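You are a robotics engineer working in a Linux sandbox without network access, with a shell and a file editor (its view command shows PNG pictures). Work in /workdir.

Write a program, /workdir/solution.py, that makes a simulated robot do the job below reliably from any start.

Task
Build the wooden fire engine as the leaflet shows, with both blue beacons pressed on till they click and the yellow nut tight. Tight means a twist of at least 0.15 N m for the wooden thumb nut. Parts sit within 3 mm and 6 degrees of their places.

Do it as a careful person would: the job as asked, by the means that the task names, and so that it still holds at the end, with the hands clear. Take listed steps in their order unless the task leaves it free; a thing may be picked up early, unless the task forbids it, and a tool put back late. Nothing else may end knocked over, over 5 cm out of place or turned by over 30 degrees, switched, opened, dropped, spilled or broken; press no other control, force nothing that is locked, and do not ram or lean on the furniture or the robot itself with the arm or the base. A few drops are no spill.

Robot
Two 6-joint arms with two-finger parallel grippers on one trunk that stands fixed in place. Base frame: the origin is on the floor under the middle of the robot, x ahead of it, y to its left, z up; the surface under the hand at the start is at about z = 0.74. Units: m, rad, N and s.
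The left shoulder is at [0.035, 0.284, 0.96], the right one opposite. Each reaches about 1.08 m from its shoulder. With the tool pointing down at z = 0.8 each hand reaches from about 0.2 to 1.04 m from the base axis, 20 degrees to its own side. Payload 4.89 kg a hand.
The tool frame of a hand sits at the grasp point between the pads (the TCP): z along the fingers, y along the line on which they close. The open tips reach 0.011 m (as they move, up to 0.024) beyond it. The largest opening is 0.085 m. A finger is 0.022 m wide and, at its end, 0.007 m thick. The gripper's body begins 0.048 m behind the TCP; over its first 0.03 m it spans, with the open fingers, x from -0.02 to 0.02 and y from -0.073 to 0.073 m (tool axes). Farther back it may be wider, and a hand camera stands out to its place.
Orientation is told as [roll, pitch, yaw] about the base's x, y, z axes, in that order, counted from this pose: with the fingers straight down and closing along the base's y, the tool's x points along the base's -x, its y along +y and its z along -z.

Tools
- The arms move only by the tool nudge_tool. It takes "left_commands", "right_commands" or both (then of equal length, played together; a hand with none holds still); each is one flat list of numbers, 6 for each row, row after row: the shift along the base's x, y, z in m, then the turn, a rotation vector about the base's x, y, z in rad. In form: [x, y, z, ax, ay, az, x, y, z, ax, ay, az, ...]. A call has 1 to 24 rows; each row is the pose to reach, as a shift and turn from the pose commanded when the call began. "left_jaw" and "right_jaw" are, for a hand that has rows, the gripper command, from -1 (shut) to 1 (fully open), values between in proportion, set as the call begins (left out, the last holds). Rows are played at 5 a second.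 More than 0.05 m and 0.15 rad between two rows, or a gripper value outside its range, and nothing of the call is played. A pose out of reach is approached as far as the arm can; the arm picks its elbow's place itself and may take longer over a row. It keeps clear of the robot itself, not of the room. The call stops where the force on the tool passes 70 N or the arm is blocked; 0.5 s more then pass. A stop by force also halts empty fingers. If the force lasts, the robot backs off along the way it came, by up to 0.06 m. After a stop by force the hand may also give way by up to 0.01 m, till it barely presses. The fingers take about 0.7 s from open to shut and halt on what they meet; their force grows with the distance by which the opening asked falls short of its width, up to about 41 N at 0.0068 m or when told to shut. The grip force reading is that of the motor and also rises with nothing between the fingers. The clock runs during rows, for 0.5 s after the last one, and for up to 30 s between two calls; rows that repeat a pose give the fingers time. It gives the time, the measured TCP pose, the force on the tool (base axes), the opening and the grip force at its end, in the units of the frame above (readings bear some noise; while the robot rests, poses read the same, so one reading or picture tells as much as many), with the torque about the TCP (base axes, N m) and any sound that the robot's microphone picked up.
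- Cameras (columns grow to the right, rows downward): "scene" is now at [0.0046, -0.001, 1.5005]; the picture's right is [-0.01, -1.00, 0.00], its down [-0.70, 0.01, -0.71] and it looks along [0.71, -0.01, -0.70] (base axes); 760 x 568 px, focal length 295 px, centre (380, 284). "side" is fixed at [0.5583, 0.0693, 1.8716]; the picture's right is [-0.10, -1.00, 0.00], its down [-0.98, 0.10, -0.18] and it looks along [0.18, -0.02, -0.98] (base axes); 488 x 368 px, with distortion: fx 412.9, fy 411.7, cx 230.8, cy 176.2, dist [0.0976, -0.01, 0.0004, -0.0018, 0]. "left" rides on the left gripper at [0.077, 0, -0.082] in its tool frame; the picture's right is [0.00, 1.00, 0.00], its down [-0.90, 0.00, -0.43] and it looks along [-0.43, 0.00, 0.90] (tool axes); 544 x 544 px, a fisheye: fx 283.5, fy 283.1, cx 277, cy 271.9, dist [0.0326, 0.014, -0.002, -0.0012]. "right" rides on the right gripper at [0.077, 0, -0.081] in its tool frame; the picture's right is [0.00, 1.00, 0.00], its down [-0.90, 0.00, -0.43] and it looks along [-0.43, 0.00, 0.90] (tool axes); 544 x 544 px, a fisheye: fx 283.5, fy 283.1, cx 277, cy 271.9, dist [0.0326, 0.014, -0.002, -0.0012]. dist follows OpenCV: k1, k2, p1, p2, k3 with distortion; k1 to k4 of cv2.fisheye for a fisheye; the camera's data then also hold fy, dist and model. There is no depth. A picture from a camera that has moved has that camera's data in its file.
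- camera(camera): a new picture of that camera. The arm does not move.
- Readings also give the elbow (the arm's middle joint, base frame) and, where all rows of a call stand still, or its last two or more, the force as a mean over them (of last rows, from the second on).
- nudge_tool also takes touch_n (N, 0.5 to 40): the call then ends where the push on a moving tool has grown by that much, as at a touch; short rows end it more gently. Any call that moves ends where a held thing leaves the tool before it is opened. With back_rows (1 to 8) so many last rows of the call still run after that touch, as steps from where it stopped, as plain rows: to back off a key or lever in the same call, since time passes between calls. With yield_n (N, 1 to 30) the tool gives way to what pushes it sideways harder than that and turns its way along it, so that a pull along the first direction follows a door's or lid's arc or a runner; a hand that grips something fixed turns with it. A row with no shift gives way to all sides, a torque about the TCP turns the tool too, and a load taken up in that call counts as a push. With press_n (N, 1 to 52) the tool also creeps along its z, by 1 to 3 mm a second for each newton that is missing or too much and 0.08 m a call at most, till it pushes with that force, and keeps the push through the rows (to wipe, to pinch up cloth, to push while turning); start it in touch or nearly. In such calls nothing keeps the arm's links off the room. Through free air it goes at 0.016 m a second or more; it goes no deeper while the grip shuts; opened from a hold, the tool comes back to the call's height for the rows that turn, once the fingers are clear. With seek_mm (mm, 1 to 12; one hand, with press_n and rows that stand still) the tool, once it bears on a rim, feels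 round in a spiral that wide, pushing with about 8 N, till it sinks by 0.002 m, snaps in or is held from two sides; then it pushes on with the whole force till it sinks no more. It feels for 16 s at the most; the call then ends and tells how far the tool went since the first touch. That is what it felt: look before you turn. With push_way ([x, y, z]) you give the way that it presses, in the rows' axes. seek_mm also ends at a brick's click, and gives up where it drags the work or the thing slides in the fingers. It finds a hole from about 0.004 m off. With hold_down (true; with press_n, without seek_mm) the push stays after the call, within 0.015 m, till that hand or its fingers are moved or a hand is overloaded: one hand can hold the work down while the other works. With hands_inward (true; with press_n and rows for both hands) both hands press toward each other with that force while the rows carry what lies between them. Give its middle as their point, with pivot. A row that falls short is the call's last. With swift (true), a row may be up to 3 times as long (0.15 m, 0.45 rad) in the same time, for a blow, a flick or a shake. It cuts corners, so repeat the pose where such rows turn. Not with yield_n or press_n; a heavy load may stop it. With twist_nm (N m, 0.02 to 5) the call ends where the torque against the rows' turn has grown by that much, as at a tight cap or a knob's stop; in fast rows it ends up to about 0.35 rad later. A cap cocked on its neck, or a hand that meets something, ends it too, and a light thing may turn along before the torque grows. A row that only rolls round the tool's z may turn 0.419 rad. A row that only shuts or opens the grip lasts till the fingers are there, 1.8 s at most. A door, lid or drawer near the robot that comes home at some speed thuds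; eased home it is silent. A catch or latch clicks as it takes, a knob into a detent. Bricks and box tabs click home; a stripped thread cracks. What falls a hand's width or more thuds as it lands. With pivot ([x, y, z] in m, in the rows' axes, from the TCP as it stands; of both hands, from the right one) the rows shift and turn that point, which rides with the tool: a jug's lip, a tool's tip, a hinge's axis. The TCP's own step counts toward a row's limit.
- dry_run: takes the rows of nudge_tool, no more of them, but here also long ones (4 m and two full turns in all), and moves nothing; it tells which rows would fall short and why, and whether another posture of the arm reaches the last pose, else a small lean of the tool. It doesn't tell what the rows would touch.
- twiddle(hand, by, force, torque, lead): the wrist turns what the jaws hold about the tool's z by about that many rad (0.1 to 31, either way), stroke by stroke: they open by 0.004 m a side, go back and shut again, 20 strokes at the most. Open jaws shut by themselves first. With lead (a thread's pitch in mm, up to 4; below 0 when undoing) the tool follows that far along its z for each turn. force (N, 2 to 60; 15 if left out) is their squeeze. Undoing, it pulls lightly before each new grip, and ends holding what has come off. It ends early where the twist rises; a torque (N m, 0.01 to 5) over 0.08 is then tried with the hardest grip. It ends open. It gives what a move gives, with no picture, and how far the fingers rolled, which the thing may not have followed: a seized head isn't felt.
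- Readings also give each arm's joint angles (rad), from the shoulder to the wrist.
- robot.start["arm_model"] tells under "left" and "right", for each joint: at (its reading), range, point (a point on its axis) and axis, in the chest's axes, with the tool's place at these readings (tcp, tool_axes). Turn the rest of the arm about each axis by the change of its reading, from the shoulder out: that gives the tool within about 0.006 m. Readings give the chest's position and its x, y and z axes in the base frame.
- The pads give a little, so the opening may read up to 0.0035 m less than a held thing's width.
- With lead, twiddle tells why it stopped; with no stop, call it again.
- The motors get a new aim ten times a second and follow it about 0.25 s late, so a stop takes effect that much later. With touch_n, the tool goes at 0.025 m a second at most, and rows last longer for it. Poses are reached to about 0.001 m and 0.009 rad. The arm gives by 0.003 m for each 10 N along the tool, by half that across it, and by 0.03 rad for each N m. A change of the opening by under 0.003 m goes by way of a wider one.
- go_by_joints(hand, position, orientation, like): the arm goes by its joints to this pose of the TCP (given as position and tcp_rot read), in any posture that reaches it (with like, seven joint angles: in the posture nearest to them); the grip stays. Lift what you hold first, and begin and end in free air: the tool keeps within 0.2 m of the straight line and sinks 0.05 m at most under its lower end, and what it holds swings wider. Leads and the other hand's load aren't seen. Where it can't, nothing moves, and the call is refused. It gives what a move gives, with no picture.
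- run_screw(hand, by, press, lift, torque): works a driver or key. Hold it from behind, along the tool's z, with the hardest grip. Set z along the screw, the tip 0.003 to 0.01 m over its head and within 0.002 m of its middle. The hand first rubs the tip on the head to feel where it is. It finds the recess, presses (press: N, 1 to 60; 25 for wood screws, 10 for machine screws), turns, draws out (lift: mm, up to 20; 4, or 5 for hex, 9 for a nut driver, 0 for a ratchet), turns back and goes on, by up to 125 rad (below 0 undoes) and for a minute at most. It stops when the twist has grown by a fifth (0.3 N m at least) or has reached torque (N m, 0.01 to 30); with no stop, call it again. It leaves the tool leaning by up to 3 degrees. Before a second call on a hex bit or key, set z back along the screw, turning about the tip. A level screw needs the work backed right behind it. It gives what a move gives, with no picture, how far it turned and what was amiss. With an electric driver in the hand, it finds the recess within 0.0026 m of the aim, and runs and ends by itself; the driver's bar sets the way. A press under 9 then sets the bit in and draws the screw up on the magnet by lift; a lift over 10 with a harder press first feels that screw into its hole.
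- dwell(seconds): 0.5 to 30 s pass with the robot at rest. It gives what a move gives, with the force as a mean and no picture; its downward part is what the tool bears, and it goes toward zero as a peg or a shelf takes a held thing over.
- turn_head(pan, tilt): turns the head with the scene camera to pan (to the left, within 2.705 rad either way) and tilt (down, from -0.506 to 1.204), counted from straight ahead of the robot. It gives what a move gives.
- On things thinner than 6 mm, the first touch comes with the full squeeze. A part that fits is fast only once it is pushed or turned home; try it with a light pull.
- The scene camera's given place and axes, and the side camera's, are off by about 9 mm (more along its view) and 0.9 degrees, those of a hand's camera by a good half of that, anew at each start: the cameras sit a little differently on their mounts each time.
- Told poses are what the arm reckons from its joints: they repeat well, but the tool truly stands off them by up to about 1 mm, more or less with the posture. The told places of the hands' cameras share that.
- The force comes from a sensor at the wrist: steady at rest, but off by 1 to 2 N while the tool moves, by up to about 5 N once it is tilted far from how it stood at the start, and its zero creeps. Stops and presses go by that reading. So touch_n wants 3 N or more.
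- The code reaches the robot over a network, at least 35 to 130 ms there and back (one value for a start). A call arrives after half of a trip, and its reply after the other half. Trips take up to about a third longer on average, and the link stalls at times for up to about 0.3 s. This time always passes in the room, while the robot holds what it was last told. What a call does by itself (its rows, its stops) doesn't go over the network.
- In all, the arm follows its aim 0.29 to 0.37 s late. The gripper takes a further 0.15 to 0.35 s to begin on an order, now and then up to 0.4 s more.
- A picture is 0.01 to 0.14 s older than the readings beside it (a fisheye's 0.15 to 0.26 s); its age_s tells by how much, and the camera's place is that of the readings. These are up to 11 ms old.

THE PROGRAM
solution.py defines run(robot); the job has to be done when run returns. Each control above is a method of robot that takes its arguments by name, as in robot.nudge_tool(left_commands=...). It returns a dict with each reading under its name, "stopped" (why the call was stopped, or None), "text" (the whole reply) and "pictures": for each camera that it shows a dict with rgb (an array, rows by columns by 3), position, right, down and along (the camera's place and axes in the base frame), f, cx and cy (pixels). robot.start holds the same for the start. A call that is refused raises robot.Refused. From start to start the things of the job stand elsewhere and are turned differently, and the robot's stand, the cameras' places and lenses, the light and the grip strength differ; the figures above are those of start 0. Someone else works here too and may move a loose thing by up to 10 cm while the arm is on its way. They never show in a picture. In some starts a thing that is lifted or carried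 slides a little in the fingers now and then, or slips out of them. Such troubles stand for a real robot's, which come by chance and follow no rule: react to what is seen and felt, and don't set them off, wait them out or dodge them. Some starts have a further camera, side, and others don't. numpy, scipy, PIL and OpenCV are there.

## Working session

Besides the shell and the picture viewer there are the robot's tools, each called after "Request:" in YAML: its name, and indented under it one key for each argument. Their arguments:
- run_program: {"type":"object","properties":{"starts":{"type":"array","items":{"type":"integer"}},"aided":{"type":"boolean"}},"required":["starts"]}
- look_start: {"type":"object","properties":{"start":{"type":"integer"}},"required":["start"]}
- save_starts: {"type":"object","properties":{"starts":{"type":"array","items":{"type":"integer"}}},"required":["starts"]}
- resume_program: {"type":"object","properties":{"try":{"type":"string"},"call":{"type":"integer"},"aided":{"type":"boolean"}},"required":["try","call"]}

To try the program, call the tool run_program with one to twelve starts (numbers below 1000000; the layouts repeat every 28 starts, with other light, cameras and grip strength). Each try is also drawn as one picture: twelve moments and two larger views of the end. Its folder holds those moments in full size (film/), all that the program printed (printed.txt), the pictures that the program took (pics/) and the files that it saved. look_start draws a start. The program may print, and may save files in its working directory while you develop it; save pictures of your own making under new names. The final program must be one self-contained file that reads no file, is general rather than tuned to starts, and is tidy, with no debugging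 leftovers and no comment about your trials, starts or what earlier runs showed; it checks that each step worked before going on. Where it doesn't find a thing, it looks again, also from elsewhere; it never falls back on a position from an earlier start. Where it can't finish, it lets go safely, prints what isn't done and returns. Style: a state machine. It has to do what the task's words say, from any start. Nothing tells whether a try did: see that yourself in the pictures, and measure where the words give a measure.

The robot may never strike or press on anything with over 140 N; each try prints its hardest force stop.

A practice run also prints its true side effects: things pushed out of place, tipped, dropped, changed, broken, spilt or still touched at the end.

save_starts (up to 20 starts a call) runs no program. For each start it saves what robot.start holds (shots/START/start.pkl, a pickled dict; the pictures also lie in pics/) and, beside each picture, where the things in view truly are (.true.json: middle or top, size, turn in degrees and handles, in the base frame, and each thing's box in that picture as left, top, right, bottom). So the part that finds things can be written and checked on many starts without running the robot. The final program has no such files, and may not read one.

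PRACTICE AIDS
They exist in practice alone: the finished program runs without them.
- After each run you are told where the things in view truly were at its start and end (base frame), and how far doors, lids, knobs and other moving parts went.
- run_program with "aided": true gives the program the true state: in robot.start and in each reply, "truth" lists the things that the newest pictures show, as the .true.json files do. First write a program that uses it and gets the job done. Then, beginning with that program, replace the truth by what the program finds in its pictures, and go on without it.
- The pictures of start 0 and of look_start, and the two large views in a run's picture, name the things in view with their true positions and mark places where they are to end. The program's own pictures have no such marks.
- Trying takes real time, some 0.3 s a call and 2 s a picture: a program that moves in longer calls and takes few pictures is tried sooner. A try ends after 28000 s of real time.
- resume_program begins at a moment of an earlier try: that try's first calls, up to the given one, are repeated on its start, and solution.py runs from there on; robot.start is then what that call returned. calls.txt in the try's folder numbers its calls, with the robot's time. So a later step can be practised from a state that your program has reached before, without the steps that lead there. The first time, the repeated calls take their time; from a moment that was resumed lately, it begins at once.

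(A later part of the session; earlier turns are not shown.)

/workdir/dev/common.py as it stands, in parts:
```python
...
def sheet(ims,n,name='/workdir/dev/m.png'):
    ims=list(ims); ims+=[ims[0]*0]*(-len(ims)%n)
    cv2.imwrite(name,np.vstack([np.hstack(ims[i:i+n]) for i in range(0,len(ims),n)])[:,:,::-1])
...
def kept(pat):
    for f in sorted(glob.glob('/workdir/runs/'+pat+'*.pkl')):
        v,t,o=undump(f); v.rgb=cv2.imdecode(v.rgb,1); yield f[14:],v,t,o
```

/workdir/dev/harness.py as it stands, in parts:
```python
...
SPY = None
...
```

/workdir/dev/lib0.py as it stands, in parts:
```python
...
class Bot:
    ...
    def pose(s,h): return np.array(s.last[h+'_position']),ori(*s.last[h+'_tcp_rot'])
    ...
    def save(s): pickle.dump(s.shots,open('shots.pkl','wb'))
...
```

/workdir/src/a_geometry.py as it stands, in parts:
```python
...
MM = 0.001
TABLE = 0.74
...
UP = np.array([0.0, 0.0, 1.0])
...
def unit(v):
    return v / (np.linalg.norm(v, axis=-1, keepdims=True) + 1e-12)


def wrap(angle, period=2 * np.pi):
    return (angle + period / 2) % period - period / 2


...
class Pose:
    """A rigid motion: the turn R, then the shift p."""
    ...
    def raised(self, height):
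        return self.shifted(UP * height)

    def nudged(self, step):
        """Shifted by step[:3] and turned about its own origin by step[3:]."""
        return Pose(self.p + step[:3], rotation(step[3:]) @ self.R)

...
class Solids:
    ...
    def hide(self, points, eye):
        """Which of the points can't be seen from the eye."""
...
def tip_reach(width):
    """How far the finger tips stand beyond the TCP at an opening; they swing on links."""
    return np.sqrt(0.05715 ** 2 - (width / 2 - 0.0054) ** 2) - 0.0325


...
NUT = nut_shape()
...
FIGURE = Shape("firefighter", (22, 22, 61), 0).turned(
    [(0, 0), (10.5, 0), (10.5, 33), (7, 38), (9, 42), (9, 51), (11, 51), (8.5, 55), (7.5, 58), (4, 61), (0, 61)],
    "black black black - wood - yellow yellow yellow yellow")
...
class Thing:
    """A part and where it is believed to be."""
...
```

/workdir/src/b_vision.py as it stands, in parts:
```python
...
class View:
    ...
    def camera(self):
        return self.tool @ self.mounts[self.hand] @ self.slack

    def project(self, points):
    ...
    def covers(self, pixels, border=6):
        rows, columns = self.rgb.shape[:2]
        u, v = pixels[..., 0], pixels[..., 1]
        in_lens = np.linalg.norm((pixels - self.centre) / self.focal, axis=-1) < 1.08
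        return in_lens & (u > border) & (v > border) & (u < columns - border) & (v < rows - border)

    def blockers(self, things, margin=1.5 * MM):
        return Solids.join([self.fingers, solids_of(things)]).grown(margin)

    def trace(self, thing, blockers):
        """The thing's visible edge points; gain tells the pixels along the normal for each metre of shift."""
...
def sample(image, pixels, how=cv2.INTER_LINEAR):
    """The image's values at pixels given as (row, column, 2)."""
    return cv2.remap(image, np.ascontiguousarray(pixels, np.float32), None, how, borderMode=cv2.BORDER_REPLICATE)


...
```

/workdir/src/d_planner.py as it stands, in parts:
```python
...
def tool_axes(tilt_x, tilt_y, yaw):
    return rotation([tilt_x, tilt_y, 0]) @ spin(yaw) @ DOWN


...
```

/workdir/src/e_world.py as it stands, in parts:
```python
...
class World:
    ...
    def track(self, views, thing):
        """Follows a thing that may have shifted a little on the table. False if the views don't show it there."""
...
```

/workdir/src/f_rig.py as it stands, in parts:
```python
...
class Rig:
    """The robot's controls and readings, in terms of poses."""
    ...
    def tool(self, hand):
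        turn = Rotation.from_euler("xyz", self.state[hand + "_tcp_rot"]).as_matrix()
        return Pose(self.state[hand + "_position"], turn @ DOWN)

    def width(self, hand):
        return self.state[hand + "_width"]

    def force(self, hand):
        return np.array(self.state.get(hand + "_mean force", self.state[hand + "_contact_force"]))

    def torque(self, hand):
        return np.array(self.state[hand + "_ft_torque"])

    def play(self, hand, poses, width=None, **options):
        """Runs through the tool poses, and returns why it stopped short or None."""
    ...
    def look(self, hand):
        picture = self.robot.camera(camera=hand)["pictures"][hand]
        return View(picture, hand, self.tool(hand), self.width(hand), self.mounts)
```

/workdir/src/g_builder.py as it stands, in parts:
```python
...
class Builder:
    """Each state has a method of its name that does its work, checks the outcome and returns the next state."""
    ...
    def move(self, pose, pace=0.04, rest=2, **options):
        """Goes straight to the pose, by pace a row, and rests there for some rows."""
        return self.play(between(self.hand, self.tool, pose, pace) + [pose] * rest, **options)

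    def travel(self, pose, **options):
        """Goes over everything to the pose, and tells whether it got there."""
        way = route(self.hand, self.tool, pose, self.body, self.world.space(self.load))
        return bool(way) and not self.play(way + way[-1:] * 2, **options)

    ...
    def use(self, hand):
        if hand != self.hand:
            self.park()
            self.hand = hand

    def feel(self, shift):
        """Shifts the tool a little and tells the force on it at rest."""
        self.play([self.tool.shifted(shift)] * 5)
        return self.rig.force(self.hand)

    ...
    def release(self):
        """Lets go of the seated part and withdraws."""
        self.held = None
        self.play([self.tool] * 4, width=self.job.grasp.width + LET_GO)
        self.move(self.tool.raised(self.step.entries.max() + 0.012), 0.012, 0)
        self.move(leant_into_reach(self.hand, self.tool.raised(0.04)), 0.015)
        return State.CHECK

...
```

```bash
cd /workdir; cat > dev/x1.py <<'E'

def tr(b, *names):
    b.rig.robot.camera(camera=b.hand)
    print([(x['name'][-7:], x['centre'], x['yaw'], x['tilt'], x['foot_top_z']) for x in SPY.truth if any(n in x['name'] for n in names)])

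def tighten(self):
    w = self.world
    nut = Thing(NUT, self.tool @ self.held)
    tr(self, 'nut', 'chassis')
    self.release()
    tr(self, 'nut', 'chassis')
    self.use('right')
    yaw = wrap(nut.pose.yaw + np.pi / 2, np.pi / 3)
    R = tool_axes(0, 0, yaw)
    p = w.engine.pose(np.array([57.6, 0, 108 + 7 + 3]) * MM) + UP * tip_reach(0.028)
    print(self.travel(Pose(p, R).raised(0.035), width=0.044))
    v = [self.look()]
    w.track(v, w.engine)
    p = w.engine.pose(np.array([57.6, 0, 108 + 7 + 3]) * MM) + UP * tip_reach(0.028)
    self.move(Pose(p, R), 0.005)
    self.play([self.tool] * 5, width=0)
    print(self.rig.force(self.hand), self.rig.width(self.hand))
    tr(self, 'nut', 'chassis')
    for k in range(5):
        r = self.rig.state = self.rig.robot.twiddle(hand=self.hand, by=4.0, lead=3, torque=0.22)
        print(r['clock'], r['stopped'], r['right_position'], r['right_tcp_rot'], r['right_width'], {k: v for k, v in r.items() if not k.startswith(('left', 'right', 'chest', 'head', 'stopped')) and k not in ('text', 'clock', 'truth', 'pictures')})
        if k == 0: print(r['text'][:1500])
        tr(self, 'nut', 'chassis')
Builder.tighten = tighten
E
./mk 014_start26 604 dev/x1.py
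```

```text
(no output)
```

Request:
resume_program:
  try: "014_start26"
  call: 604
  aided: true

```text
start 26: the program ran to its end; ended at 1294 s after 22 calls; force stops 0; side effects: none; picture: runs/015_start26/film.png
truly, at the start (base frame, m): fire engine chassis middle [0.865, 0.03, 0.808], turned -90.0 degrees; cab block middle [0.672, 0.134, 0.753], turned -165.0 degrees; cab wall middle [0.928, 0.456, 0.759], turned -74.0 degrees; cab roof middle [0.98, 0.341, 0.745], turned -17.0 degrees; firefighter figure middle [0.759, 0.447, 0.77], turned -151.0 degrees; firefighter figure middle [0.952, 0.043, 0.77], turned 158.0 degrees; water tank block middle [0.996, -0.268, 0.758], turned -123.0 degrees; locker block middle [0.768, -0.417, 0.758], turned 30.0 degrees; deck board middle [0.726, -0.076, 0.745], turned -13.0 degrees; ladder rest middle [0.707, 0.355, 0.747], turned 61.0 degrees; turntable ring middle [0.706, -0.22, 0.747], turned 167.0 degrees; toy ladder middle [0.778, 0.198, 0.746], turned 90.0 degrees; hose reel middle [0.729, 0.029, 0.753], turned -171.0 degrees; blue beacon middle [0.915, 0.263, 0.75], turned -26.0 degrees; blue beacon middle [0.699, 0.234, 0.75], turned 153.0 degrees; wooden thumb nut middle [0.936, 0.184, 0.748], turned -54.0 degrees
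truly, at the end (base frame, m): fire engine chassis middle [0.864, 0.039, 0.808], turned -90.0 degrees; cab block middle [0.864, 0.146, 0.789], turned -90.0 degrees; cab wall middle [0.864, 0.127, 0.821], turned -90.0 degrees; cab roof middle [0.864, 0.137, 0.845], turned -90.0 degrees; firefighter figure middle [0.864, 0.161, 0.806], turned -169.0 degrees; firefighter figure middle [0.952, 0.043, 0.77], turned 158.0 degrees; water tank block middle [0.864, 0.063, 0.794], turned -90.0 degrees; locker block middle [0.865, -0.005, 0.794], turned 90.0 degrees; deck board middle [0.864, 0.029, 0.817], turned 90.0 degrees; ladder rest middle [0.864, 0.081, 0.829], turned 90.0 degrees; turntable ring middle [0.865, -0.023, 0.829], turned 173.0 degrees; toy ladder middle [0.864, 0.029, 0.842], turned 90.0 degrees; hose reel middle [0.729, 0.029, 0.753], turned -171.0 degrees; blue beacon middle [0.848, 0.126, 0.862], turned -28.0 degrees; blue beacon middle [0.88, 0.126, 0.862], turned 154.0 degrees; wooden thumb nut middle [0.864, -0.023, 0.859], turned -31.0 degrees
[('chassis', [0.864, 0.039, 0.808], -90.0, 0, [0.756, 0.861]), ('umb nut', [0.864, -0.023, 0.863], 30.0, 0, [0.855, 0.871])]
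[('chassis', [0.864, 0.039, 0.808], -90.0, 0, [0.756, 0.861]), ('umb nut', [0.864, -0.023, 0.863], 30.0, 0, [0.855, 0.871])]
True
[-0.57 -0.07  0.4 ] 0.0277
[('chassis', [0.864, 0.039, 0.808], -90.0, 0, [0.756, 0.861]), ('umb nut', [0.864, -0.022, 0.863], 30.0, 0, [0.855, 0.871])]
1206.4 None [0.8643, -0.0223, 0.881] [-0.002, -0.002, -0.839] 0.0421 {'fingers rolled': 3.997, 'strokes': 3}
clock: 1206.4
left_position: [0.5003, 0.5, 1.0801]
left_tcp_rot: [-0.003, 0.002, 0.0]
left_contact_force: [0.9, 0.6, 0.9]
left_mean force: [0.8, 0.4, 0.82]
left_ft_torque: [-0.08, 0.08, -0.01]
left_width: 0.0359
left_gripper_force: 0.1
left_joint angles: [-0.485, -0.141, 0.0, 1.862, 1.717, 1.569, -0.485]
left_elbow: [0.01, 0.3861, 1.3809]
right_position: [0.8643, -0.0223, 0.881]
right_tcp_rot: [-0.002, -0.002, -0.839]
right_contact_force: [-0.1, -0.7, 0.4]
right_mean force: [-0.33, -0.54, 0.59]
right_ft_torque: [0.08, 0.01, 0.01]
right_width: 0.0421
right_gripper_force: 0.1
right_joint angles: [0.311, 1.197, 0.0, 0.351, 1.548, 1.573, 1.148]
right_elbow: [0.435, -0.2928, 1.1151]
chest position: [0.0001, -0.0002, 0.9601]
chest axes: [[1.0, 0.0, 0.0], [0.0, 1.0, 0.0], [0.0, 0.0, 1.0]]
head pan, tilt: [0.033, 0.747]
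fingers rolled: 3.997
strokes: 3
[('chassis', [0.864, 0.039, 0.808], -90.0, 0, [0.756, 0.861]), ('umb nut', [0.864, -0.022, 0.862], 162.0, 0, [0.854, 0.87])]
1226.3 None [0.8643, -0.0225, 0.8803] [-0.002, -0.003, -1.674] 0.0421 {'fingers rolled': 3.997, 'strokes': 3}
[('chassis', [0.864, 0.039, 0.808], -90.0, 0, [0.756, 0.861]), ('umb nut', [0.864, -0.023, 0.862], -66.0, 0, [0.854, 0.87])]
1254.1 None [0.8639, -0.0222, 0.8803] [-0.007, 0.002, 0.613] 0.0421 {'fingers rolled': 3.997, 'strokes': 3}
[('chassis', [0.864, 0.039, 0.808], -90.0, 0, [0.756, 0.861]), ('umb nut', [0.864, -0.022, 0.861], 65.0, 0, [0.853, 0.869])]
1274.0 None [0.8638, -0.0235, 0.8794] [-0.014, -0.003, -0.23] 0.0421 {'fingers rolled': 3.997, 'strokes': 3}
[('chassis', [0.864, 0.038, 0.808], -90.0, 0, [0.756, 0.861]), ('umb nut', [0.864, -0.024, 0.86], -163.0, 0, [0.852, 0.868])]
1293.9 None [0.8644, -0.0228, 0.879] [-0.007, -0.016, -1.072] 0.0421 {'fingers rolled': 3.997, 'strokes': 3}
[('chassis', [0.864, 0.039, 0.808], -90.0, 0, [0.756, 0.861]), ('umb nut', [0.864, -0.023, 0.859], -31.0, 0, [0.851, 0.867])]
 cpu 2
```

```bash
cd /workdir
python - <<'E'
s=open('dev/x1.py').read()
i=s.index('    for k in range(5):')
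s=s[:i]+'''    for k in range(4):
        r = self.rig.state = self.rig.robot.twiddle(hand=self.hand, by=25.0, lead=1.25, torque=0.22)
        print(r['clock'], r['stopped'], r['right_position'], r['right_tcp_rot'], r['right_width'], {k: v for k, v in r.items() if not k.startswith(('left', 'right', 'chest', 'head')) and k not in ('text', 'clock', 'truth', 'pictures', 'stopped')})
        tr(self, 'nut', 'chassis', 'ladder')
Builder.tighten = tighten
'''
open('dev/x1.py','w').write(s)
E
./mk 014_start26 604 dev/x1.py
```

```text
(no output)
```

Request:
resume_program:
  try: "014_start26"
  call: 604
  aided: true

```text
start 26: the program ran to its end; ended at 1366 s after 20 calls; force stops 0; side effects: none; picture: runs/016_start26/film.png
truly, at the start (base frame, m): fire engine chassis middle [0.865, 0.03, 0.808], turned -90.0 degrees; cab block middle [0.672, 0.134, 0.753], turned -165.0 degrees; cab wall middle [0.928, 0.456, 0.759], turned -74.0 degrees; cab roof middle [0.98, 0.341, 0.745], turned -17.0 degrees; firefighter figure middle [0.759, 0.447, 0.77], turned -151.0 degrees; firefighter figure middle [0.952, 0.043, 0.77], turned 158.0 degrees; water tank block middle [0.996, -0.268, 0.758], turned -123.0 degrees; locker block middle [0.768, -0.417, 0.758], turned 30.0 degrees; deck board middle [0.726, -0.076, 0.745], turned -13.0 degrees; ladder rest middle [0.707, 0.355, 0.747], turned 61.0 degrees; turntable ring middle [0.706, -0.22, 0.747], turned 167.0 degrees; toy ladder middle [0.778, 0.198, 0.746], turned 90.0 degrees; hose reel middle [0.729, 0.029, 0.753], turned -171.0 degrees; blue beacon middle [0.915, 0.263, 0.75], turned -26.0 degrees; blue beacon middle [0.699, 0.234, 0.75], turned 153.0 degrees; wooden thumb nut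 middle [0.936, 0.184, 0.748], turned -54.0 degrees
truly, at the end (base frame, m): fire engine chassis middle [0.863, 0.037, 0.808], turned -90.0 degrees; cab block middle [0.862, 0.145, 0.789], turned -89.0 degrees; cab wall middle [0.863, 0.125, 0.821], turned -89.0 degrees; cab roof middle [0.862, 0.135, 0.845], turned -89.0 degrees; firefighter figure middle [0.862, 0.16, 0.806], turned -168.0 degrees; firefighter figure middle [0.952, 0.043, 0.77], turned 158.0 degrees; water tank block middle [0.862, 0.061, 0.794], turned -90.0 degrees; locker block middle [0.864, -0.006, 0.794], turned 91.0 degrees; deck board middle [0.863, 0.028, 0.817], turned 91.0 degrees; ladder rest middle [0.862, 0.079, 0.829], turned 91.0 degrees; turntable ring middle [0.864, -0.025, 0.829], turned 174.0 degrees; toy ladder middle [0.863, 0.027, 0.842], turned 91.0 degrees; hose reel middle [0.729, 0.029, 0.753], turned -171.0 degrees; blue beacon middle [0.846, 0.125, 0.862], turned -27.0 degrees; blue beacon middle [0.878, 0.125, 0.862], turned 155.0 degrees; wooden thumb nut middle [0.863, -0.024, 0.856], turned 11.0 degrees
[('chassis', [0.864, 0.039, 0.808], -90.0, 0, [0.756, 0.861]), ('umb nut', [0.864, -0.023, 0.863], 30.0, 0, [0.855, 0.871])]
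[('chassis', [0.864, 0.039, 0.808], -90.0, 0, [0.756, 0.861]), ('umb nut', [0.864, -0.023, 0.863], 30.0, 0, [0.855, 0.871])]
True
[-0.75 -0.06 -0.04] 0.0277
[('chassis', [0.864, 0.039, 0.808], -90.0, 0, [0.756, 0.861]), ('umb nut', [0.864, -0.023, 0.863], 30.0, 0, [0.855, 0.871])]
1252.9 None [0.8638, -0.0224, 0.8794] [0.002, -0.014, -2.257] 0.0421 {'fingers rolled': 17.977, 'strokes': 7}
[('chassis', [0.864, 0.039, 0.808], -90.0, 0, [0.756, 0.861]), ('er rest', [0.864, 0.081, 0.829], 90.0, 0, [0.822, 0.836]), (' ladder', [0.864, 0.029, 0.842], 90.0, 0, [0.836, 0.848]), ('umb nut', [0.864, -0.022, 0.86], 81.0, 0, [0.852, 0.868])]
1317.2 None [0.8642, -0.0226, 0.8765] [-0.01, -0.015, -2.253] 0.0421 {'fingers rolled': 15.708, 'strokes': 6}
[('chassis', [0.864, 0.039, 0.808], -90.0, 0, [0.756, 0.861]), ('er rest', [0.864, 0.081, 0.829], 90.0, 0, [0.822, 0.836]), (' ladder', [0.864, 0.029, 0.842], 90.0, 0, [0.836, 0.848]), ('umb nut', [0.864, -0.023, 0.857], -99.0, 0, [0.849, 0.865])]
1352.7 the twist at the wrist rose to the torque asked for [0.8641, -0.0235, 0.8754] [0.005, 0.017, 0.761] 0.0421 {'fingers rolled': 3.962, 'strokes': 4}
[('chassis', [0.859, 0.038, 0.808], -86.0, 0, [0.756, 0.861]), ('er rest', [0.855, 0.08, 0.829], 95.0, 0, [0.822, 0.836]), (' ladder', [0.86, 0.028, 0.842], 95.0, 0, [0.836, 0.848]), ('umb nut', [0.864, -0.024, 0.856], 13.0, 0, [0.848, 0.864])]
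1366.1 the twist at the wrist rose to the torque asked for [0.8642, -0.0236, 0.8754] [0.002, 0.017, 0.719] 0.0421 {'fingers rolled': 0.0, 'strokes': 2}
[('chassis', [0.863, 0.037, 0.808], -90.0, 0, [0.756, 0.861]), ('er rest', [0.862, 0.079, 0.829], 91.0, 0, [0.822, 0.836]), (' ladder', [0.863, 0.027, 0.842], 91.0, 0, [0.836, 0.848]), ('umb nut', [0.863, -0.024, 0.856], 11.0, 0, [0.848, 0.864])]
 cpu 1
```

```bash
cd /workdir; python - <<'E'
s=open('dev/x1.py').read()
i=s.index('    for k in range(4):')
s=s[:i]+'''    for k in range(4):
        r = self.rig.state = self.rig.robot.twiddle(hand=self.hand, by=25.0, lead=1.25, torque=0.06)
        print(r['clock'], r['stopped'], r['right_position'], r['right_tcp_rot'], r['right_width'], {k: v for k, v in r.items() if not k.startswith(('left', 'right', 'chest', 'head')) and k not in ('text', 'clock', 'truth', 'pictures', 'stopped')})
        tr(self, 'nut', 'chassis')
        if r['stopped']: break
    print([(self.feel(0 * UP), self.rig.torque('right')[2])[1] for _ in range(4)])
    self.play([self.tool] * 5, width=0)
    print([(self.feel(0 * UP), self.rig.torque('right')[2])[1] for _ in range(4)])
    for k in range(20):
        self.play([self.tool.nudged(np.array([0, 0, 0, 0, 0, -np.radians(2)]))] * 4)
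        print(k, self.rig.state['right_tcp_rot'][2], self.rig.force('right'), self.rig.torque('right'), self.rig.width('right'), self.rig.sounds, end=' ')
        if k % 3 == 1: tr(self, 'nut', 'chassis')
        else: print()
Builder.tighten = tighten
'''
s=s.replace("print([(x['name'][-7:], x['centre'], x['yaw'], x['tilt'], x['foot_top_z'])","print([(x['centre'], x['yaw'], x['tilt'])")
open('dev/x1.py','w').write(s)
E
./mk 014_start26 604 dev/x1.py
```

```text
(no output)
```

Request:
resume_program:
  try: "014_start26"
  call: 604
  aided: true

```text
start 26: the program ran to its end; ended at 1399 s after 54 calls; force stops 0; side effects: fe nut is still touched; picture: runs/017_start26/film.png
truly, at the start (base frame, m): fire engine chassis middle [0.865, 0.03, 0.808], turned -90.0 degrees; cab block middle [0.672, 0.134, 0.753], turned -165.0 degrees; cab wall middle [0.928, 0.456, 0.759], turned -74.0 degrees; cab roof middle [0.98, 0.341, 0.745], turned -17.0 degrees; firefighter figure middle [0.759, 0.447, 0.77], turned -151.0 degrees; firefighter figure middle [0.952, 0.043, 0.77], turned 158.0 degrees; water tank block middle [0.996, -0.268, 0.758], turned -123.0 degrees; locker block middle [0.768, -0.417, 0.758], turned 30.0 degrees; deck board middle [0.726, -0.076, 0.745], turned -13.0 degrees; ladder rest middle [0.707, 0.355, 0.747], turned 61.0 degrees; turntable ring middle [0.706, -0.22, 0.747], turned 167.0 degrees; toy ladder middle [0.778, 0.198, 0.746], turned 90.0 degrees; hose reel middle [0.729, 0.029, 0.753], turned -171.0 degrees; blue beacon middle [0.915, 0.263, 0.75], turned -26.0 degrees; blue beacon middle [0.699, 0.234, 0.75], turned 153.0 degrees; wooden thumb nut middle [0.936, 0.184, 0.748], turned -54.0 degrees
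truly, at the end (base frame, m): fire engine chassis middle [0.869, 0.038, 0.808], turned -94.0 degrees; cab block middle [0.876, 0.145, 0.789], turned -94.0 degrees; cab wall middle [0.876, 0.126, 0.821], turned -94.0 degrees; cab roof middle [0.876, 0.136, 0.845], turned -94.0 degrees; firefighter figure middle [0.878, 0.161, 0.806], turned -173.0 degrees; firefighter figure middle [0.952, 0.043, 0.77], turned 158.0 degrees; water tank block middle [0.87, 0.062, 0.794], turned -94.0 degrees; locker block middle [0.867, -0.005, 0.794], turned 86.0 degrees; deck board middle [0.868, 0.029, 0.817], turned 86.0 degrees; ladder rest middle [0.872, 0.08, 0.829], turned 86.0 degrees; turntable ring middle [0.865, -0.023, 0.829], turned 169.0 degrees; toy ladder middle [0.869, 0.028, 0.842], turned 86.0 degrees; hose reel middle [0.729, 0.029, 0.753], turned -171.0 degrees; blue beacon middle [0.86, 0.127, 0.862], turned -32.0 degrees; blue beacon middle [0.891, 0.125, 0.862], turned 150.0 degrees; wooden thumb nut middle [0.865, -0.023, 0.856], turned 0.0 degrees
, 0)]
True
[-0.59 -0.14  0.14] 0.0277
[([0.864, 0.039, 0.808], -90.0, 0), ([0.864, -0.022, 0.863], 30.0, 0)]
1252.3 None [0.8646, -0.0222, 0.8788] [0.0, -0.007, -2.259] 0.0421 {'fingers rolled': 17.977, 'strokes': 7}
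[([0.865, 0.039, 0.808], -90.0, 0), ([0.865, -0.022, 0.86], 81.0, 0)]
1315.8 None [0.8651, -0.0228, 0.876] [-0.014, -0.002, -2.25] 0.0421 {'fingers rolled': 15.708, 'strokes': 6}
[([0.865, 0.039, 0.808], -90.0, 0), ([0.865, -0.023, 0.857], -99.0, 0)]
1350.7 the twist at the wrist rose to the torque asked for [0.8649, -0.0233, 0.8759] [0.009, 0.009, 0.161] 0.0421 {'fingers rolled': 3.508, 'strokes': 4}
[([0.865, 0.038, 0.808], -90.0, 0), ([0.865, -0.023, 0.856], 39.0, 0)]
[np.float64(0.01), np.float64(0.01), np.float64(0.02), np.float64(0.01)]
[np.float64(-0.01), np.float64(-0.01), np.float64(-0.01), np.float64(0.0)]
0 0.129 [-1.44  0.2   0.47] [-0.05 -0.14  0.06] 0.0277  
1 0.094 [-1.15  0.32  0.38] [-0.12 -0.18  0.05] 0.0277  [([0.865, 0.038, 0.808], -90.0, 0), ([0.865, -0.023, 0.856], 35.0, 0)]
2 0.061 [-0.53  0.2   0.31] [-0.12 -0.17  0.04] 0.0277  
3 0.028 [-1.69  0.76  0.24] [-0.25 -0.18  0.07] 0.0277  
4 -0.011 [-2.32  0.39  0.24] [-0.11 -0.13  0.09] 0.0277  [([0.865, 0.038, 0.808], -90.0, 0), ([0.865, -0.023, 0.856], 29.0, 0)]
5 -0.044 [-1.47  0.52  0.18] [-0.1  -0.16  0.08] 0.0277  
6 -0.077 [-1.44  0.51  0.25] [-0.13 -0.14  0.09] 0.0277  
7 -0.108 [-1.86  0.61 -0.13] [-0.08 -0.19  0.11] 0.0277  [([0.865, 0.038, 0.808], -90.0, 0), ([0.865, -0.023, 0.856], 24.0, 0)]
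8 -0.143 [-1.31  0.15  0.1 ] [-0.07 -0.12  0.11] 0.0277  
9 -0.185 [-1.75  0.2   0.38] [-0.07 -0.09  0.14] 0.0277  
10 -0.217 [-1.32  0.34  0.44] [-0.1  -0.13  0.15] 0.0277  [([0.865, 0.039, 0.808], -90.0, 0), ([0.865, -0.023, 0.856], 18.0, 0)]
11 -0.246 [-1.72  0.33  0.14] [-0.09 -0.19  0.16] 0.0277  
12 -0.285 [-1.77 -0.05  0.01] [ 0.04 -0.18  0.22] 0.0277  
13 -0.32 [-2.35  0.67  0.38] [-0.12 -0.18  0.25] 0.0277  [([0.864, 0.038, 0.808], -90.0, 0), ([0.865, -0.024, 0.856], 12.0, 0)]
14 -0.349 [-2.39  0.25  0.42] [-0.06 -0.21  0.22] 0.0277  
15 -0.386 [-2.6   0.01  0.24] [ 0.02 -0.15  0.25] 0.0277  
16 -0.422 [-2.24  0.29  0.47] [-0.09 -0.11  0.28] 0.0277  [([0.864, 0.038, 0.808], -90.0, 0), ([0.864, -0.023, 0.856], 6.0, 0)]
17 -0.457 [-1.93  0.61  0.33] [-0.08 -0.23  0.26] 0.0277  
18 -0.49 [-2.62  0.32  0.21] [-0.07 -0.14  0.3 ] 0.0277  
19 -0.529 [-1.9   0.89  0.6 ] [-0.12 -0.12  0.24] 0.0277  [([0.869, 0.038, 0.808], -94.0, 0), ([0.865, -0.023, 0.856], 0.0, 0)]
 cpu 2
```

```bash
cd /workdir; for s in 5 6; do ./lg 014_start3 $s | grep -v '^#' | paste -sd'|' | cut -c1-2500; echo; done;  ./lg 014_start3 7 | grep -v '^#' | paste -sd'|' | cut -c1-3500
```

```text
== CHOOSE step 5|JOB beacon right seat cost 0.3 lean/cant [10. 0.] tool [0. 2.43 28.27] open 0.034 slide [0. 0. 0.] goal [0.88 -0.03 0.85]|== APPROACH step 5| track beacon [0.81 0.76] [0.21 -0.19 0.01 -0.01 0.01 0. ]| track ladder rest [0.78 0.73] [0.15 0.11 -0. -0.01 0.02 1.12]| track beacon [0.77 0.72] [0.09 -0.04 0.02 -0.01 -0.01 0. ]|== GRASP step 5|== CARRY step 5|== ALIGN step 5| in hand [0.68 0.73] [-0.17 0.22 -0.04 -0. 0.16 -0. ] [-0.83 0.38 3.36 0.08 299.65 0. ]| track engine after 4 steps [0.81 0.76] [0.13 -0.82 0.02 -0.47 0.48 1.97]| guides [-0.02 -0.09 0. ] z 0.1 [39] 0.56| in hand [0.58 0.6 ] [0.03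 0.03 0. -0. 0.1 -0. ] [-0.42 0.24 3.38 0.06 325.99 0. ]| guides [-0.02 -0.09 0. ] z 0.1 [39 0] 0.56| entry error [0.48 -0.61 0.13 1.98 -0.74 -6.16]| entry error [0.58 0.49 0.23 0.99 -0.75 1.86]| entry error [-0.42 0.69 0.23 0.99 -0.75 1.86]|== LOWER step 5| h 11.7 [0.55 -0.12 0.21]| h 10.8 [0.24 0.33 -0.18]| h 9.6 [0.24 0.59 0.49]| h 8.7 [0.41 0.27 0.72]| h 7.8 [0.27 0.54 1.33]|== CARRY step 5|== ALIGN step 5| in hand [0.68 0.73] [-0.04 0.07 -0.01 -0. 0.13 -0. ] [-0.63 0.21 3.37 0.04 300.5 0. ]| track engine after 4 steps [0.8 0.75] [-0.03 -0.47 -0.05 0.14 0.24 1.2 ]| guides [0.04 -0.07 -0. ] z 0.0 [39] 0.56| in hand [0.62 0.66] [0.05 -0.02 0.01 -0. 0.1 -0. ] [-0.41 0.16 3.31 0.05 322.15 0. ]| guides [0.04 -0.07 -0. ] z 0.0 [39 0] 0.56| entry error [-0.68 0.48 -0.21 -2.95 0.46 -2.94]| entry error [0.32 -0.12 -0.21 1.98 -1.52 3.11]|== LOWER step 5| h 12.5 [0.82 0.18 -0.62]| gave way [0.58 0.33 -0.58]| h 11.6 [0.49 0.35 -1.01]| h 10.2 [0.3 -0.14 -0.96]| h 9.5 [0.09 -0.09 -0.49]| h 8.3 [-0.51 -0.07 -0.43]| h 7.3 [-0.83 0.04 -0.9 ]| gave way [0.22 0.56 -0.58]| h 2.0 [-0.18 0.65 0.2 ]| h 1.4 [-0.66 0.12 1.02]| h 1.2 [-0.36 0.19 2.1 ]| h 0.2 [1.56 0.26 2.72]| gave way [-2.29 0.07 3.04]| gave way [-0.53 -0.1 2.45]|== RELEASE step 5|== CHECK step 5| seen [0.48 0.08 1.28 0. -4.76 0.04] [0.71 0.98]|[('fire engine chassis' [0.865 -0.119 0.808] -90.0 0 [0.756 0.861]) ('blue beacon' [0.881 -0.031 0.862] -92.0 0 [0.852 0.873])]| track engine after 5 steps [0.84 0.79] [0.41 0.21 0.22 -0.05 -1.47 -1.31]

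== CHOOSE step 6|JOB beacon left seat cost 0.3 lean/cant [10. 0.] tool [0. 2.43 28.27] open 0.034 slide [0. 0. 0.] goal [0.85 -0.03 0.85]|== APPROACH step 6| track ladder rest [0.79 0.75] [-1.08 -0.15 0.04 0. 0.01 -6.94]| track beacon [0.74 0.69] [-1.05 0.15 -0.02 -0.01 -0. -0. ]|== GRASP step 6|== CARRY step 6|== ALIGN step 6| in hand [0.72 0.7 ] [-0.51 0.23 -0.1 0. 0.11 0. ] [-3.03 0.33 6.81 0.09 361.71 -0. ]| track engine after 5 steps [0.83 0.78] [-0.27 0.67 -0.06 0.25 0.71 0.07]| guides [-0.21 0.06 0.01] z 0.2 [29] 0.57| in hand [0.69 0.68] [0.08 0.1 0.01 -0. 0.1 -0. ] [-1.32 0.23 5.53 0.05 356.88 0. ]| guides [-0.21 0.06 0.01] z 0.2 [29 0] 0.57| entry error [0.05 0.22 0.19 1.96 2.2 -0.7 ]|== LOWER step 6| h 12.0 [-0.11 0.18 0.08]| h 10.9 [-0.03 0.2 -0. ]| h 10.3 [-0.07 0.41 0.06]| h 9.1 [-0.01 0.28 -0.11]| h 8.0 [0.05 0.2 -0.18]| h 6.9 [-0.17 0.11 -0.16]| h 1.8 [-0.13 0.04 0.09]| h 1.0 [-0.19 0.15 0.57]| h 0.7 [-0.14 -0.02 1.98]| h -0.3 [-0.62 0.09 3.19]|== RELEASE step 6|== CHECK step 6| seen [-0.11 0.08 0.62 -1.14 -1.61 0.02] [0.69 0.97]|[('fire engine chassis' [0.865 -0.119 0.808] -90.0 0 [0.756 0.861]) ('blue beacon' [0.849 -0.031 0.862] 61.0 0 [0.852 0.873])]| track engine after 6 steps [0.77 0.72] [-0.35 0.31 -0.2 0.25 -0.5 -0.29]

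== CHOOSE step 7|JOB water tank right seat cost 0.1 lean/cant [9.99 -0.01] tool [-1.28 0. 35.6 ] open 0.07200000000000001 slide [0. 0. 0.] goal [0.86 -0.09 0.78]|== APPROACH step 7| track hose reel [0.83 0.78] [0.23 1.04 0.23 -0.04 0.02 -0. ]| track water tank [0.91 0.86] [0.47 0.9 -0.08 0.36 0.06 0.25]|== GRASP step 7|== CARRY step 7|== ALIGN step 7| in hand [0.86 0.87] [-0.11 0.24 -0.04 -0.02 -0.14 0.06] [0. 0.23 -0.25 -0.16 -0.53 0.54]| track engine after 6 steps [0.88 0.83] [0.43 0.16 -0.05 -0.04 0.61 -1.74]| guides [0.07 0.06 -0. 0.07 0.06 -0. ] z -0.1 [58] 0.58| in hand [0.88 0.89] [-0.01 0.04 -0.02 -0.04 -0.36 0.04] [0.02 0.04 -0.13 -0.36 -1.77 0.29]| guides [0.1 0.01 -0. 0.1 0.01 -0. ] z -0.1 [58 10] 0.56| entry error [-0.2 0. -0.29 1.49 -1.93 6.96]|== LOWER step 7| h 73.8 [-0.09 0.04 0.17]| h 73.2 [-0.07 -0.28 0.32]| h 71.9 [0.38 -0.07 0.9 ]| h 70.8 [0.84 0.18 0.46]| gave way [-0.02 -0.03 0.93]| h 70.8 [-0.93 -0.34 2.54]| gave way [-1. -0.28 2.65]| gave way [0.62 -0.28 0.35]| h 68.7 [0.31 0.03 0.48]| h 24.3 [-0.04 -0.41 -0.03]| h 23.0 [-0.2 -0.62 1.18]| h 21.5 [0.18 -1.01 0.91]| gave way [0.26 -0.43 0.79]| h 20.8 [0.6 -0.24 1.16]| h 20.1 [0.73 -0.03 1.4 ]|== CARRY step 7|== ALIGN step 7| in hand [0.86 0.87] [0.02 -0.03 -0.02 -0.03 -0.11 0.03] [0.12 -0.03 -0.19 -0.29 -0.19 0.28]| track engine after 6 steps [0.87 0.82] [0.2 0.2 0.08 -0.05 -0.01 2.72]| guides [0.13 0.06 -0. 0.13 0.06 -0. ] z 0.0 [58] 0.53| in hand [0.89 0.89] [-0.02 0.02 -0.01 -0.04 -0.3 0.03] [-0.01 0.03 -0.09 -0.37 -1.53 0.25]| guides [0.13 0.02 0. 0.13 0.02 0. ] z 0.0 [58 10] 0.51| entry error [0.57 0.11 0.26 -0.11 1.09 -0.77]|== LOWER step 7| h 74.3 [-0.08 0.35 0.55]| h 73.0 [-0.23 -0.39 -0.33]| h 72.1 [0.11 -0.51 -0.42]| h 71.0 [-0.17 -0.83 -0.39]| gave way [-0.35 -0.04 -0.67]| h 70.4 [-0.51 -0.1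 -0.46]| h 69.3 [-0.21 0.02 -0.05]| h 23.8 [-0.79 0.02 -0.62]| h 23.2 [-0.68 0.43 -0.68]| gave way [1.92 0.26 0.37]| gave way [1.1 0.35 0.1 ]| h 22.4 [-0.09 0.64 0.02]| h 21.0 [-0.33 0.14 0.47]| h 20.2 [-0.22 -0.05 0.36]| h 19.1 [0.6 -0.15 -0.25]| h 2.0 [0.05 0.75 -1.02]| h 0.8 [0.14 0.14 -0.94]| h 0.4 [0.04 0.06 -0.78]| h 0.3 [0.34 0.53 2.25]|== RELEASE step 7|== CHECK step 7| seen [-0.61 -0.45 -0.19 1.32 -2.12 -1.37] [0.88 0.99]|[('fire engine chassis' [0.865 -0.118 0.808] -90.0 0 [0.756 0.861]) ('water tank block' [0.864 -0.094 0.794] 90.0 0 [0.776 0.812])]| track engine after 7 steps [0.87 0.82] [-0.29 0.12 0.24 0.12 -0.03 1.83]
```

```bash
cd /workdir; cat > dev/x2.py <<'E'

def run(robot):
    rig = Rig(robot); D = []
    for k in range(60):
        rig.play('right', [rig.tool('right')] * 4); s = rig.state
        D.append(s['right_contact_force'] + s['right_ft_torque'] + s['right_mean force'])
    D = np.array(D); np.save('D.npy', D); np.set_printoptions(precision=3)
    print(D.std(0), np.diff(D, axis=0).std(0))
    A = np.c_[D[:, :3], np.ones(len(D))]; c = np.linalg.lstsq(A, D[:, 3:6], rcond=None)[0]; r = D[:, 3:6] - A @ c
    print(c, r.std(0), np.diff(r, axis=0).std(0))
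E
./mk "" "" dev/x2.py
```

```text
(no output)
```

Request:
run_program:
  starts: [3,26]
  aided: true

```text
start 3: the program ran to its end; ended at 90 s after 60 calls; force stops 0; side effects: none; picture: runs/018_start3/film.png
truly, at the start (base frame, m): fire engine chassis middle [0.865, -0.119, 0.808], turned -90.0 degrees; cab block middle [0.723, -0.004, 0.753], turned -75.0 degrees; cab wall middle [0.743, 0.217, 0.759], turned -165.0 degrees; cab roof middle [0.936, 0.096, 0.745], turned -121.0 degrees; firefighter figure middle [0.797, 0.005, 0.77], turned -120.0 degrees; firefighter figure middle [0.981, -0.428, 0.77], turned -130.0 degrees; water tank block middle [0.732, -0.46, 0.758], turned 140.0 degrees; locker block middle [0.815, -0.595, 0.758], turned -32.0 degrees; deck board middle [0.896, -0.317, 0.745], turned 178.0 degrees; ladder rest middle [0.779, 0.337, 0.747], turned -115.0 degrees; turntable ring middle [0.881, -0.416, 0.747], turned -151.0 degrees; toy ladder middle [0.774, -0.149, 0.746], turned 161.0 degrees; hose reel middle [0.644, -0.333, 0.753], turned 159.0 degrees; blue beacon middle [0.793, 0.261, 0.75], turned 76.0 degrees; blue beacon middle [0.69, 0.215, 0.75], turned -91.0 degrees; wooden thumb nut middle [0.63, 0.061, 0.748], turned -166.0 degrees
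truly, at the end (base frame, m): fire engine chassis middle [0.865, -0.119, 0.808], turned -90.0 degrees; cab block middle [0.723, -0.004, 0.753], turned -75.0 degrees; cab wall middle [0.743, 0.217, 0.759], turned -165.0 degrees; cab roof middle [0.936, 0.096, 0.745], turned -121.0 degrees; firefighter figure middle [0.797, 0.005, 0.77], turned -120.0 degrees; firefighter figure middle [0.981, -0.428, 0.77], turned -130.0 degrees; water tank block middle [0.732, -0.46, 0.758], turned 140.0 degrees; locker block middle [0.815, -0.595, 0.758], turned -32.0 degrees; deck board middle [0.896, -0.317, 0.745], turned 178.0 degrees; ladder rest middle [0.779, 0.337, 0.747], turned -115.0 degrees; turntable ring middle [0.881, -0.416, 0.747], turned -151.0 degrees; toy ladder middle [0.774, -0.149, 0.746], turned 161.0 degrees; hose reel middle [0.644, -0.333, 0.753], turned 159.0 degrees; blue beacon middle [0.793, 0.261, 0.75], turned 76.0 degrees; blue beacon middle [0.69, 0.215, 0.75], turned -91.0 degrees; wooden thumb nut middle [0.63, 0.061, 0.748], turned -166.0 degrees
[0.29  0.527 0.432 0.074 0.041 0.006 0.243 0.496 0.383] [0.249 0.345 0.292 0.049 0.035 0.009 0.146 0.176 0.155]
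[[ 0.003  0.137  0.001]
 [-0.14   0.002 -0.   ]
 [ 0.002  0.004 -0.002]
 [-0.007  0.001 -0.001]] [0.007 0.007 0.006] [0.009 0.008 0.009]

start 26: the program ran to its end; ended at 94 s after 60 calls; force stops 0; side effects: none; picture: runs/018_start26/film.png
truly, at the start (base frame, m): fire engine chassis middle [0.865, 0.03, 0.808], turned -90.0 degrees; cab block middle [0.672, 0.134, 0.753], turned -165.0 degrees; cab wall middle [0.928, 0.456, 0.759], turned -74.0 degrees; cab roof middle [0.98, 0.341, 0.745], turned -17.0 degrees; firefighter figure middle [0.759, 0.447, 0.77], turned -151.0 degrees; firefighter figure middle [0.952, 0.043, 0.77], turned 158.0 degrees; water tank block middle [0.996, -0.268, 0.758], turned -123.0 degrees; locker block middle [0.768, -0.417, 0.758], turned 30.0 degrees; deck board middle [0.726, -0.076, 0.745], turned -13.0 degrees; ladder rest middle [0.707, 0.355, 0.747], turned 61.0 degrees; turntable ring middle [0.706, -0.22, 0.747], turned 167.0 degrees; toy ladder middle [0.778, 0.198, 0.746], turned 90.0 degrees; hose reel middle [0.729, 0.029, 0.753], turned -171.0 degrees; blue beacon middle [0.915, 0.263, 0.75], turned -26.0 degrees; blue beacon middle [0.699, 0.234, 0.75], turned 153.0 degrees; wooden thumb nut middle [0.936, 0.184, 0.748], turned -54.0 degrees
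truly, at the end (base frame, m): fire engine chassis middle [0.865, 0.03, 0.808], turned -90.0 degrees; cab block middle [0.672, 0.134, 0.753], turned -165.0 degrees; cab wall middle [0.928, 0.456, 0.759], turned -74.0 degrees; cab roof middle [0.98, 0.341, 0.745], turned -17.0 degrees; firefighter figure middle [0.759, 0.447, 0.77], turned -151.0 degrees; firefighter figure middle [0.952, 0.043, 0.77], turned 158.0 degrees; water tank block middle [0.996, -0.268, 0.758], turned -123.0 degrees; locker block middle [0.768, -0.417, 0.758], turned 30.0 degrees; deck board middle [0.726, -0.076, 0.745], turned -13.0 degrees; ladder rest middle [0.707, 0.355, 0.747], turned 61.0 degrees; turntable ring middle [0.706, -0.22, 0.747], turned 167.0 degrees; toy ladder middle [0.778, 0.198, 0.746], turned 90.0 degrees; hose reel middle [0.729, 0.029, 0.753], turned -171.0 degrees; blue beacon middle [0.915, 0.263, 0.75], turned -26.0 degrees; blue beacon middle [0.699, 0.234, 0.75], turned 153.0 degrees; wooden thumb nut middle [0.936, 0.184, 0.748], turned -54.0 degrees
[0.318 0.295 0.335 0.042 0.046 0.007 0.271 0.277 0.271] [0.279 0.226 0.275 0.031 0.04  0.008 0.15  0.149 0.155]
[[ 0.005  0.14  -0.001]
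 [-0.142  0.011  0.003]
 [ 0.002  0.003 -0.   ]
 [-0.007  0.004 -0.002]] [0.007 0.007 0.007] [0.009 0.009 0.008]
```

```bash
cd /workdir; cd dev; export OMP_NUM_THREADS=1; cat > t.py <<'E'
from common import *
# side-on rectified views of standing figures: plane through the axis facing the camera
ims=[]
C=[]
for f,v,t,o in kept('014_start*/views/*'):
    for th in [t]+o:
        if th.shape is FIGURE and abs(th.pose.p[2]-TABLE)<.003:
            d=v.camera.p-th.middle; el=np.arcsin(unit(d)[2])
            if v.covers(v.project(th.middle),30) and not v.blockers([x for x in [t]+o if x is not th]).hide(th.pose(th.shape.edges[::7,:3]),v.camera.p).any():
                C.append((np.linalg.norm(d)/np.cos(el),f,v,th,el))
C.sort(key=lambda c:c[0])
for c,f,v,th,el in C[:8]:
    d=unit((v.camera.p-th.middle)*(1,1,0)); a=np.cross(UP,d)
    u,z=np.meshgrid(np.arange(-20,20,.1),np.arange(75,-15,-.1))
    P=th.pose.p+(u[...,None]*a+z[...,None]*UP)*MM
    im=sample(v.rgb,v.project(P),cv2.INTER_CUBIC); im=(255*(im/255)**.7).astype(np.uint8)
    tr=v.trace(th,v.blockers([]))
    for p in tr.points:
        r=p-v.camera.p; q=v.camera.p+r*((th.pose.p-v.camera.p)@d)/(r@d)-th.pose.p
        cv2.circle(im,(int((q@a/MM+20)*10),int((75-q[2]/MM)*10)),2,(0,255,0),-1)
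    cv2.putText(im,'%.0f deg %.0f'%(np.degrees(el),c*np.cos(el)*1000),(5,20),0,.6,(255,255,0),1); ims.append(im)
sheet(ims[:4],4)
E
python t.py
```

```text
(no output)
```

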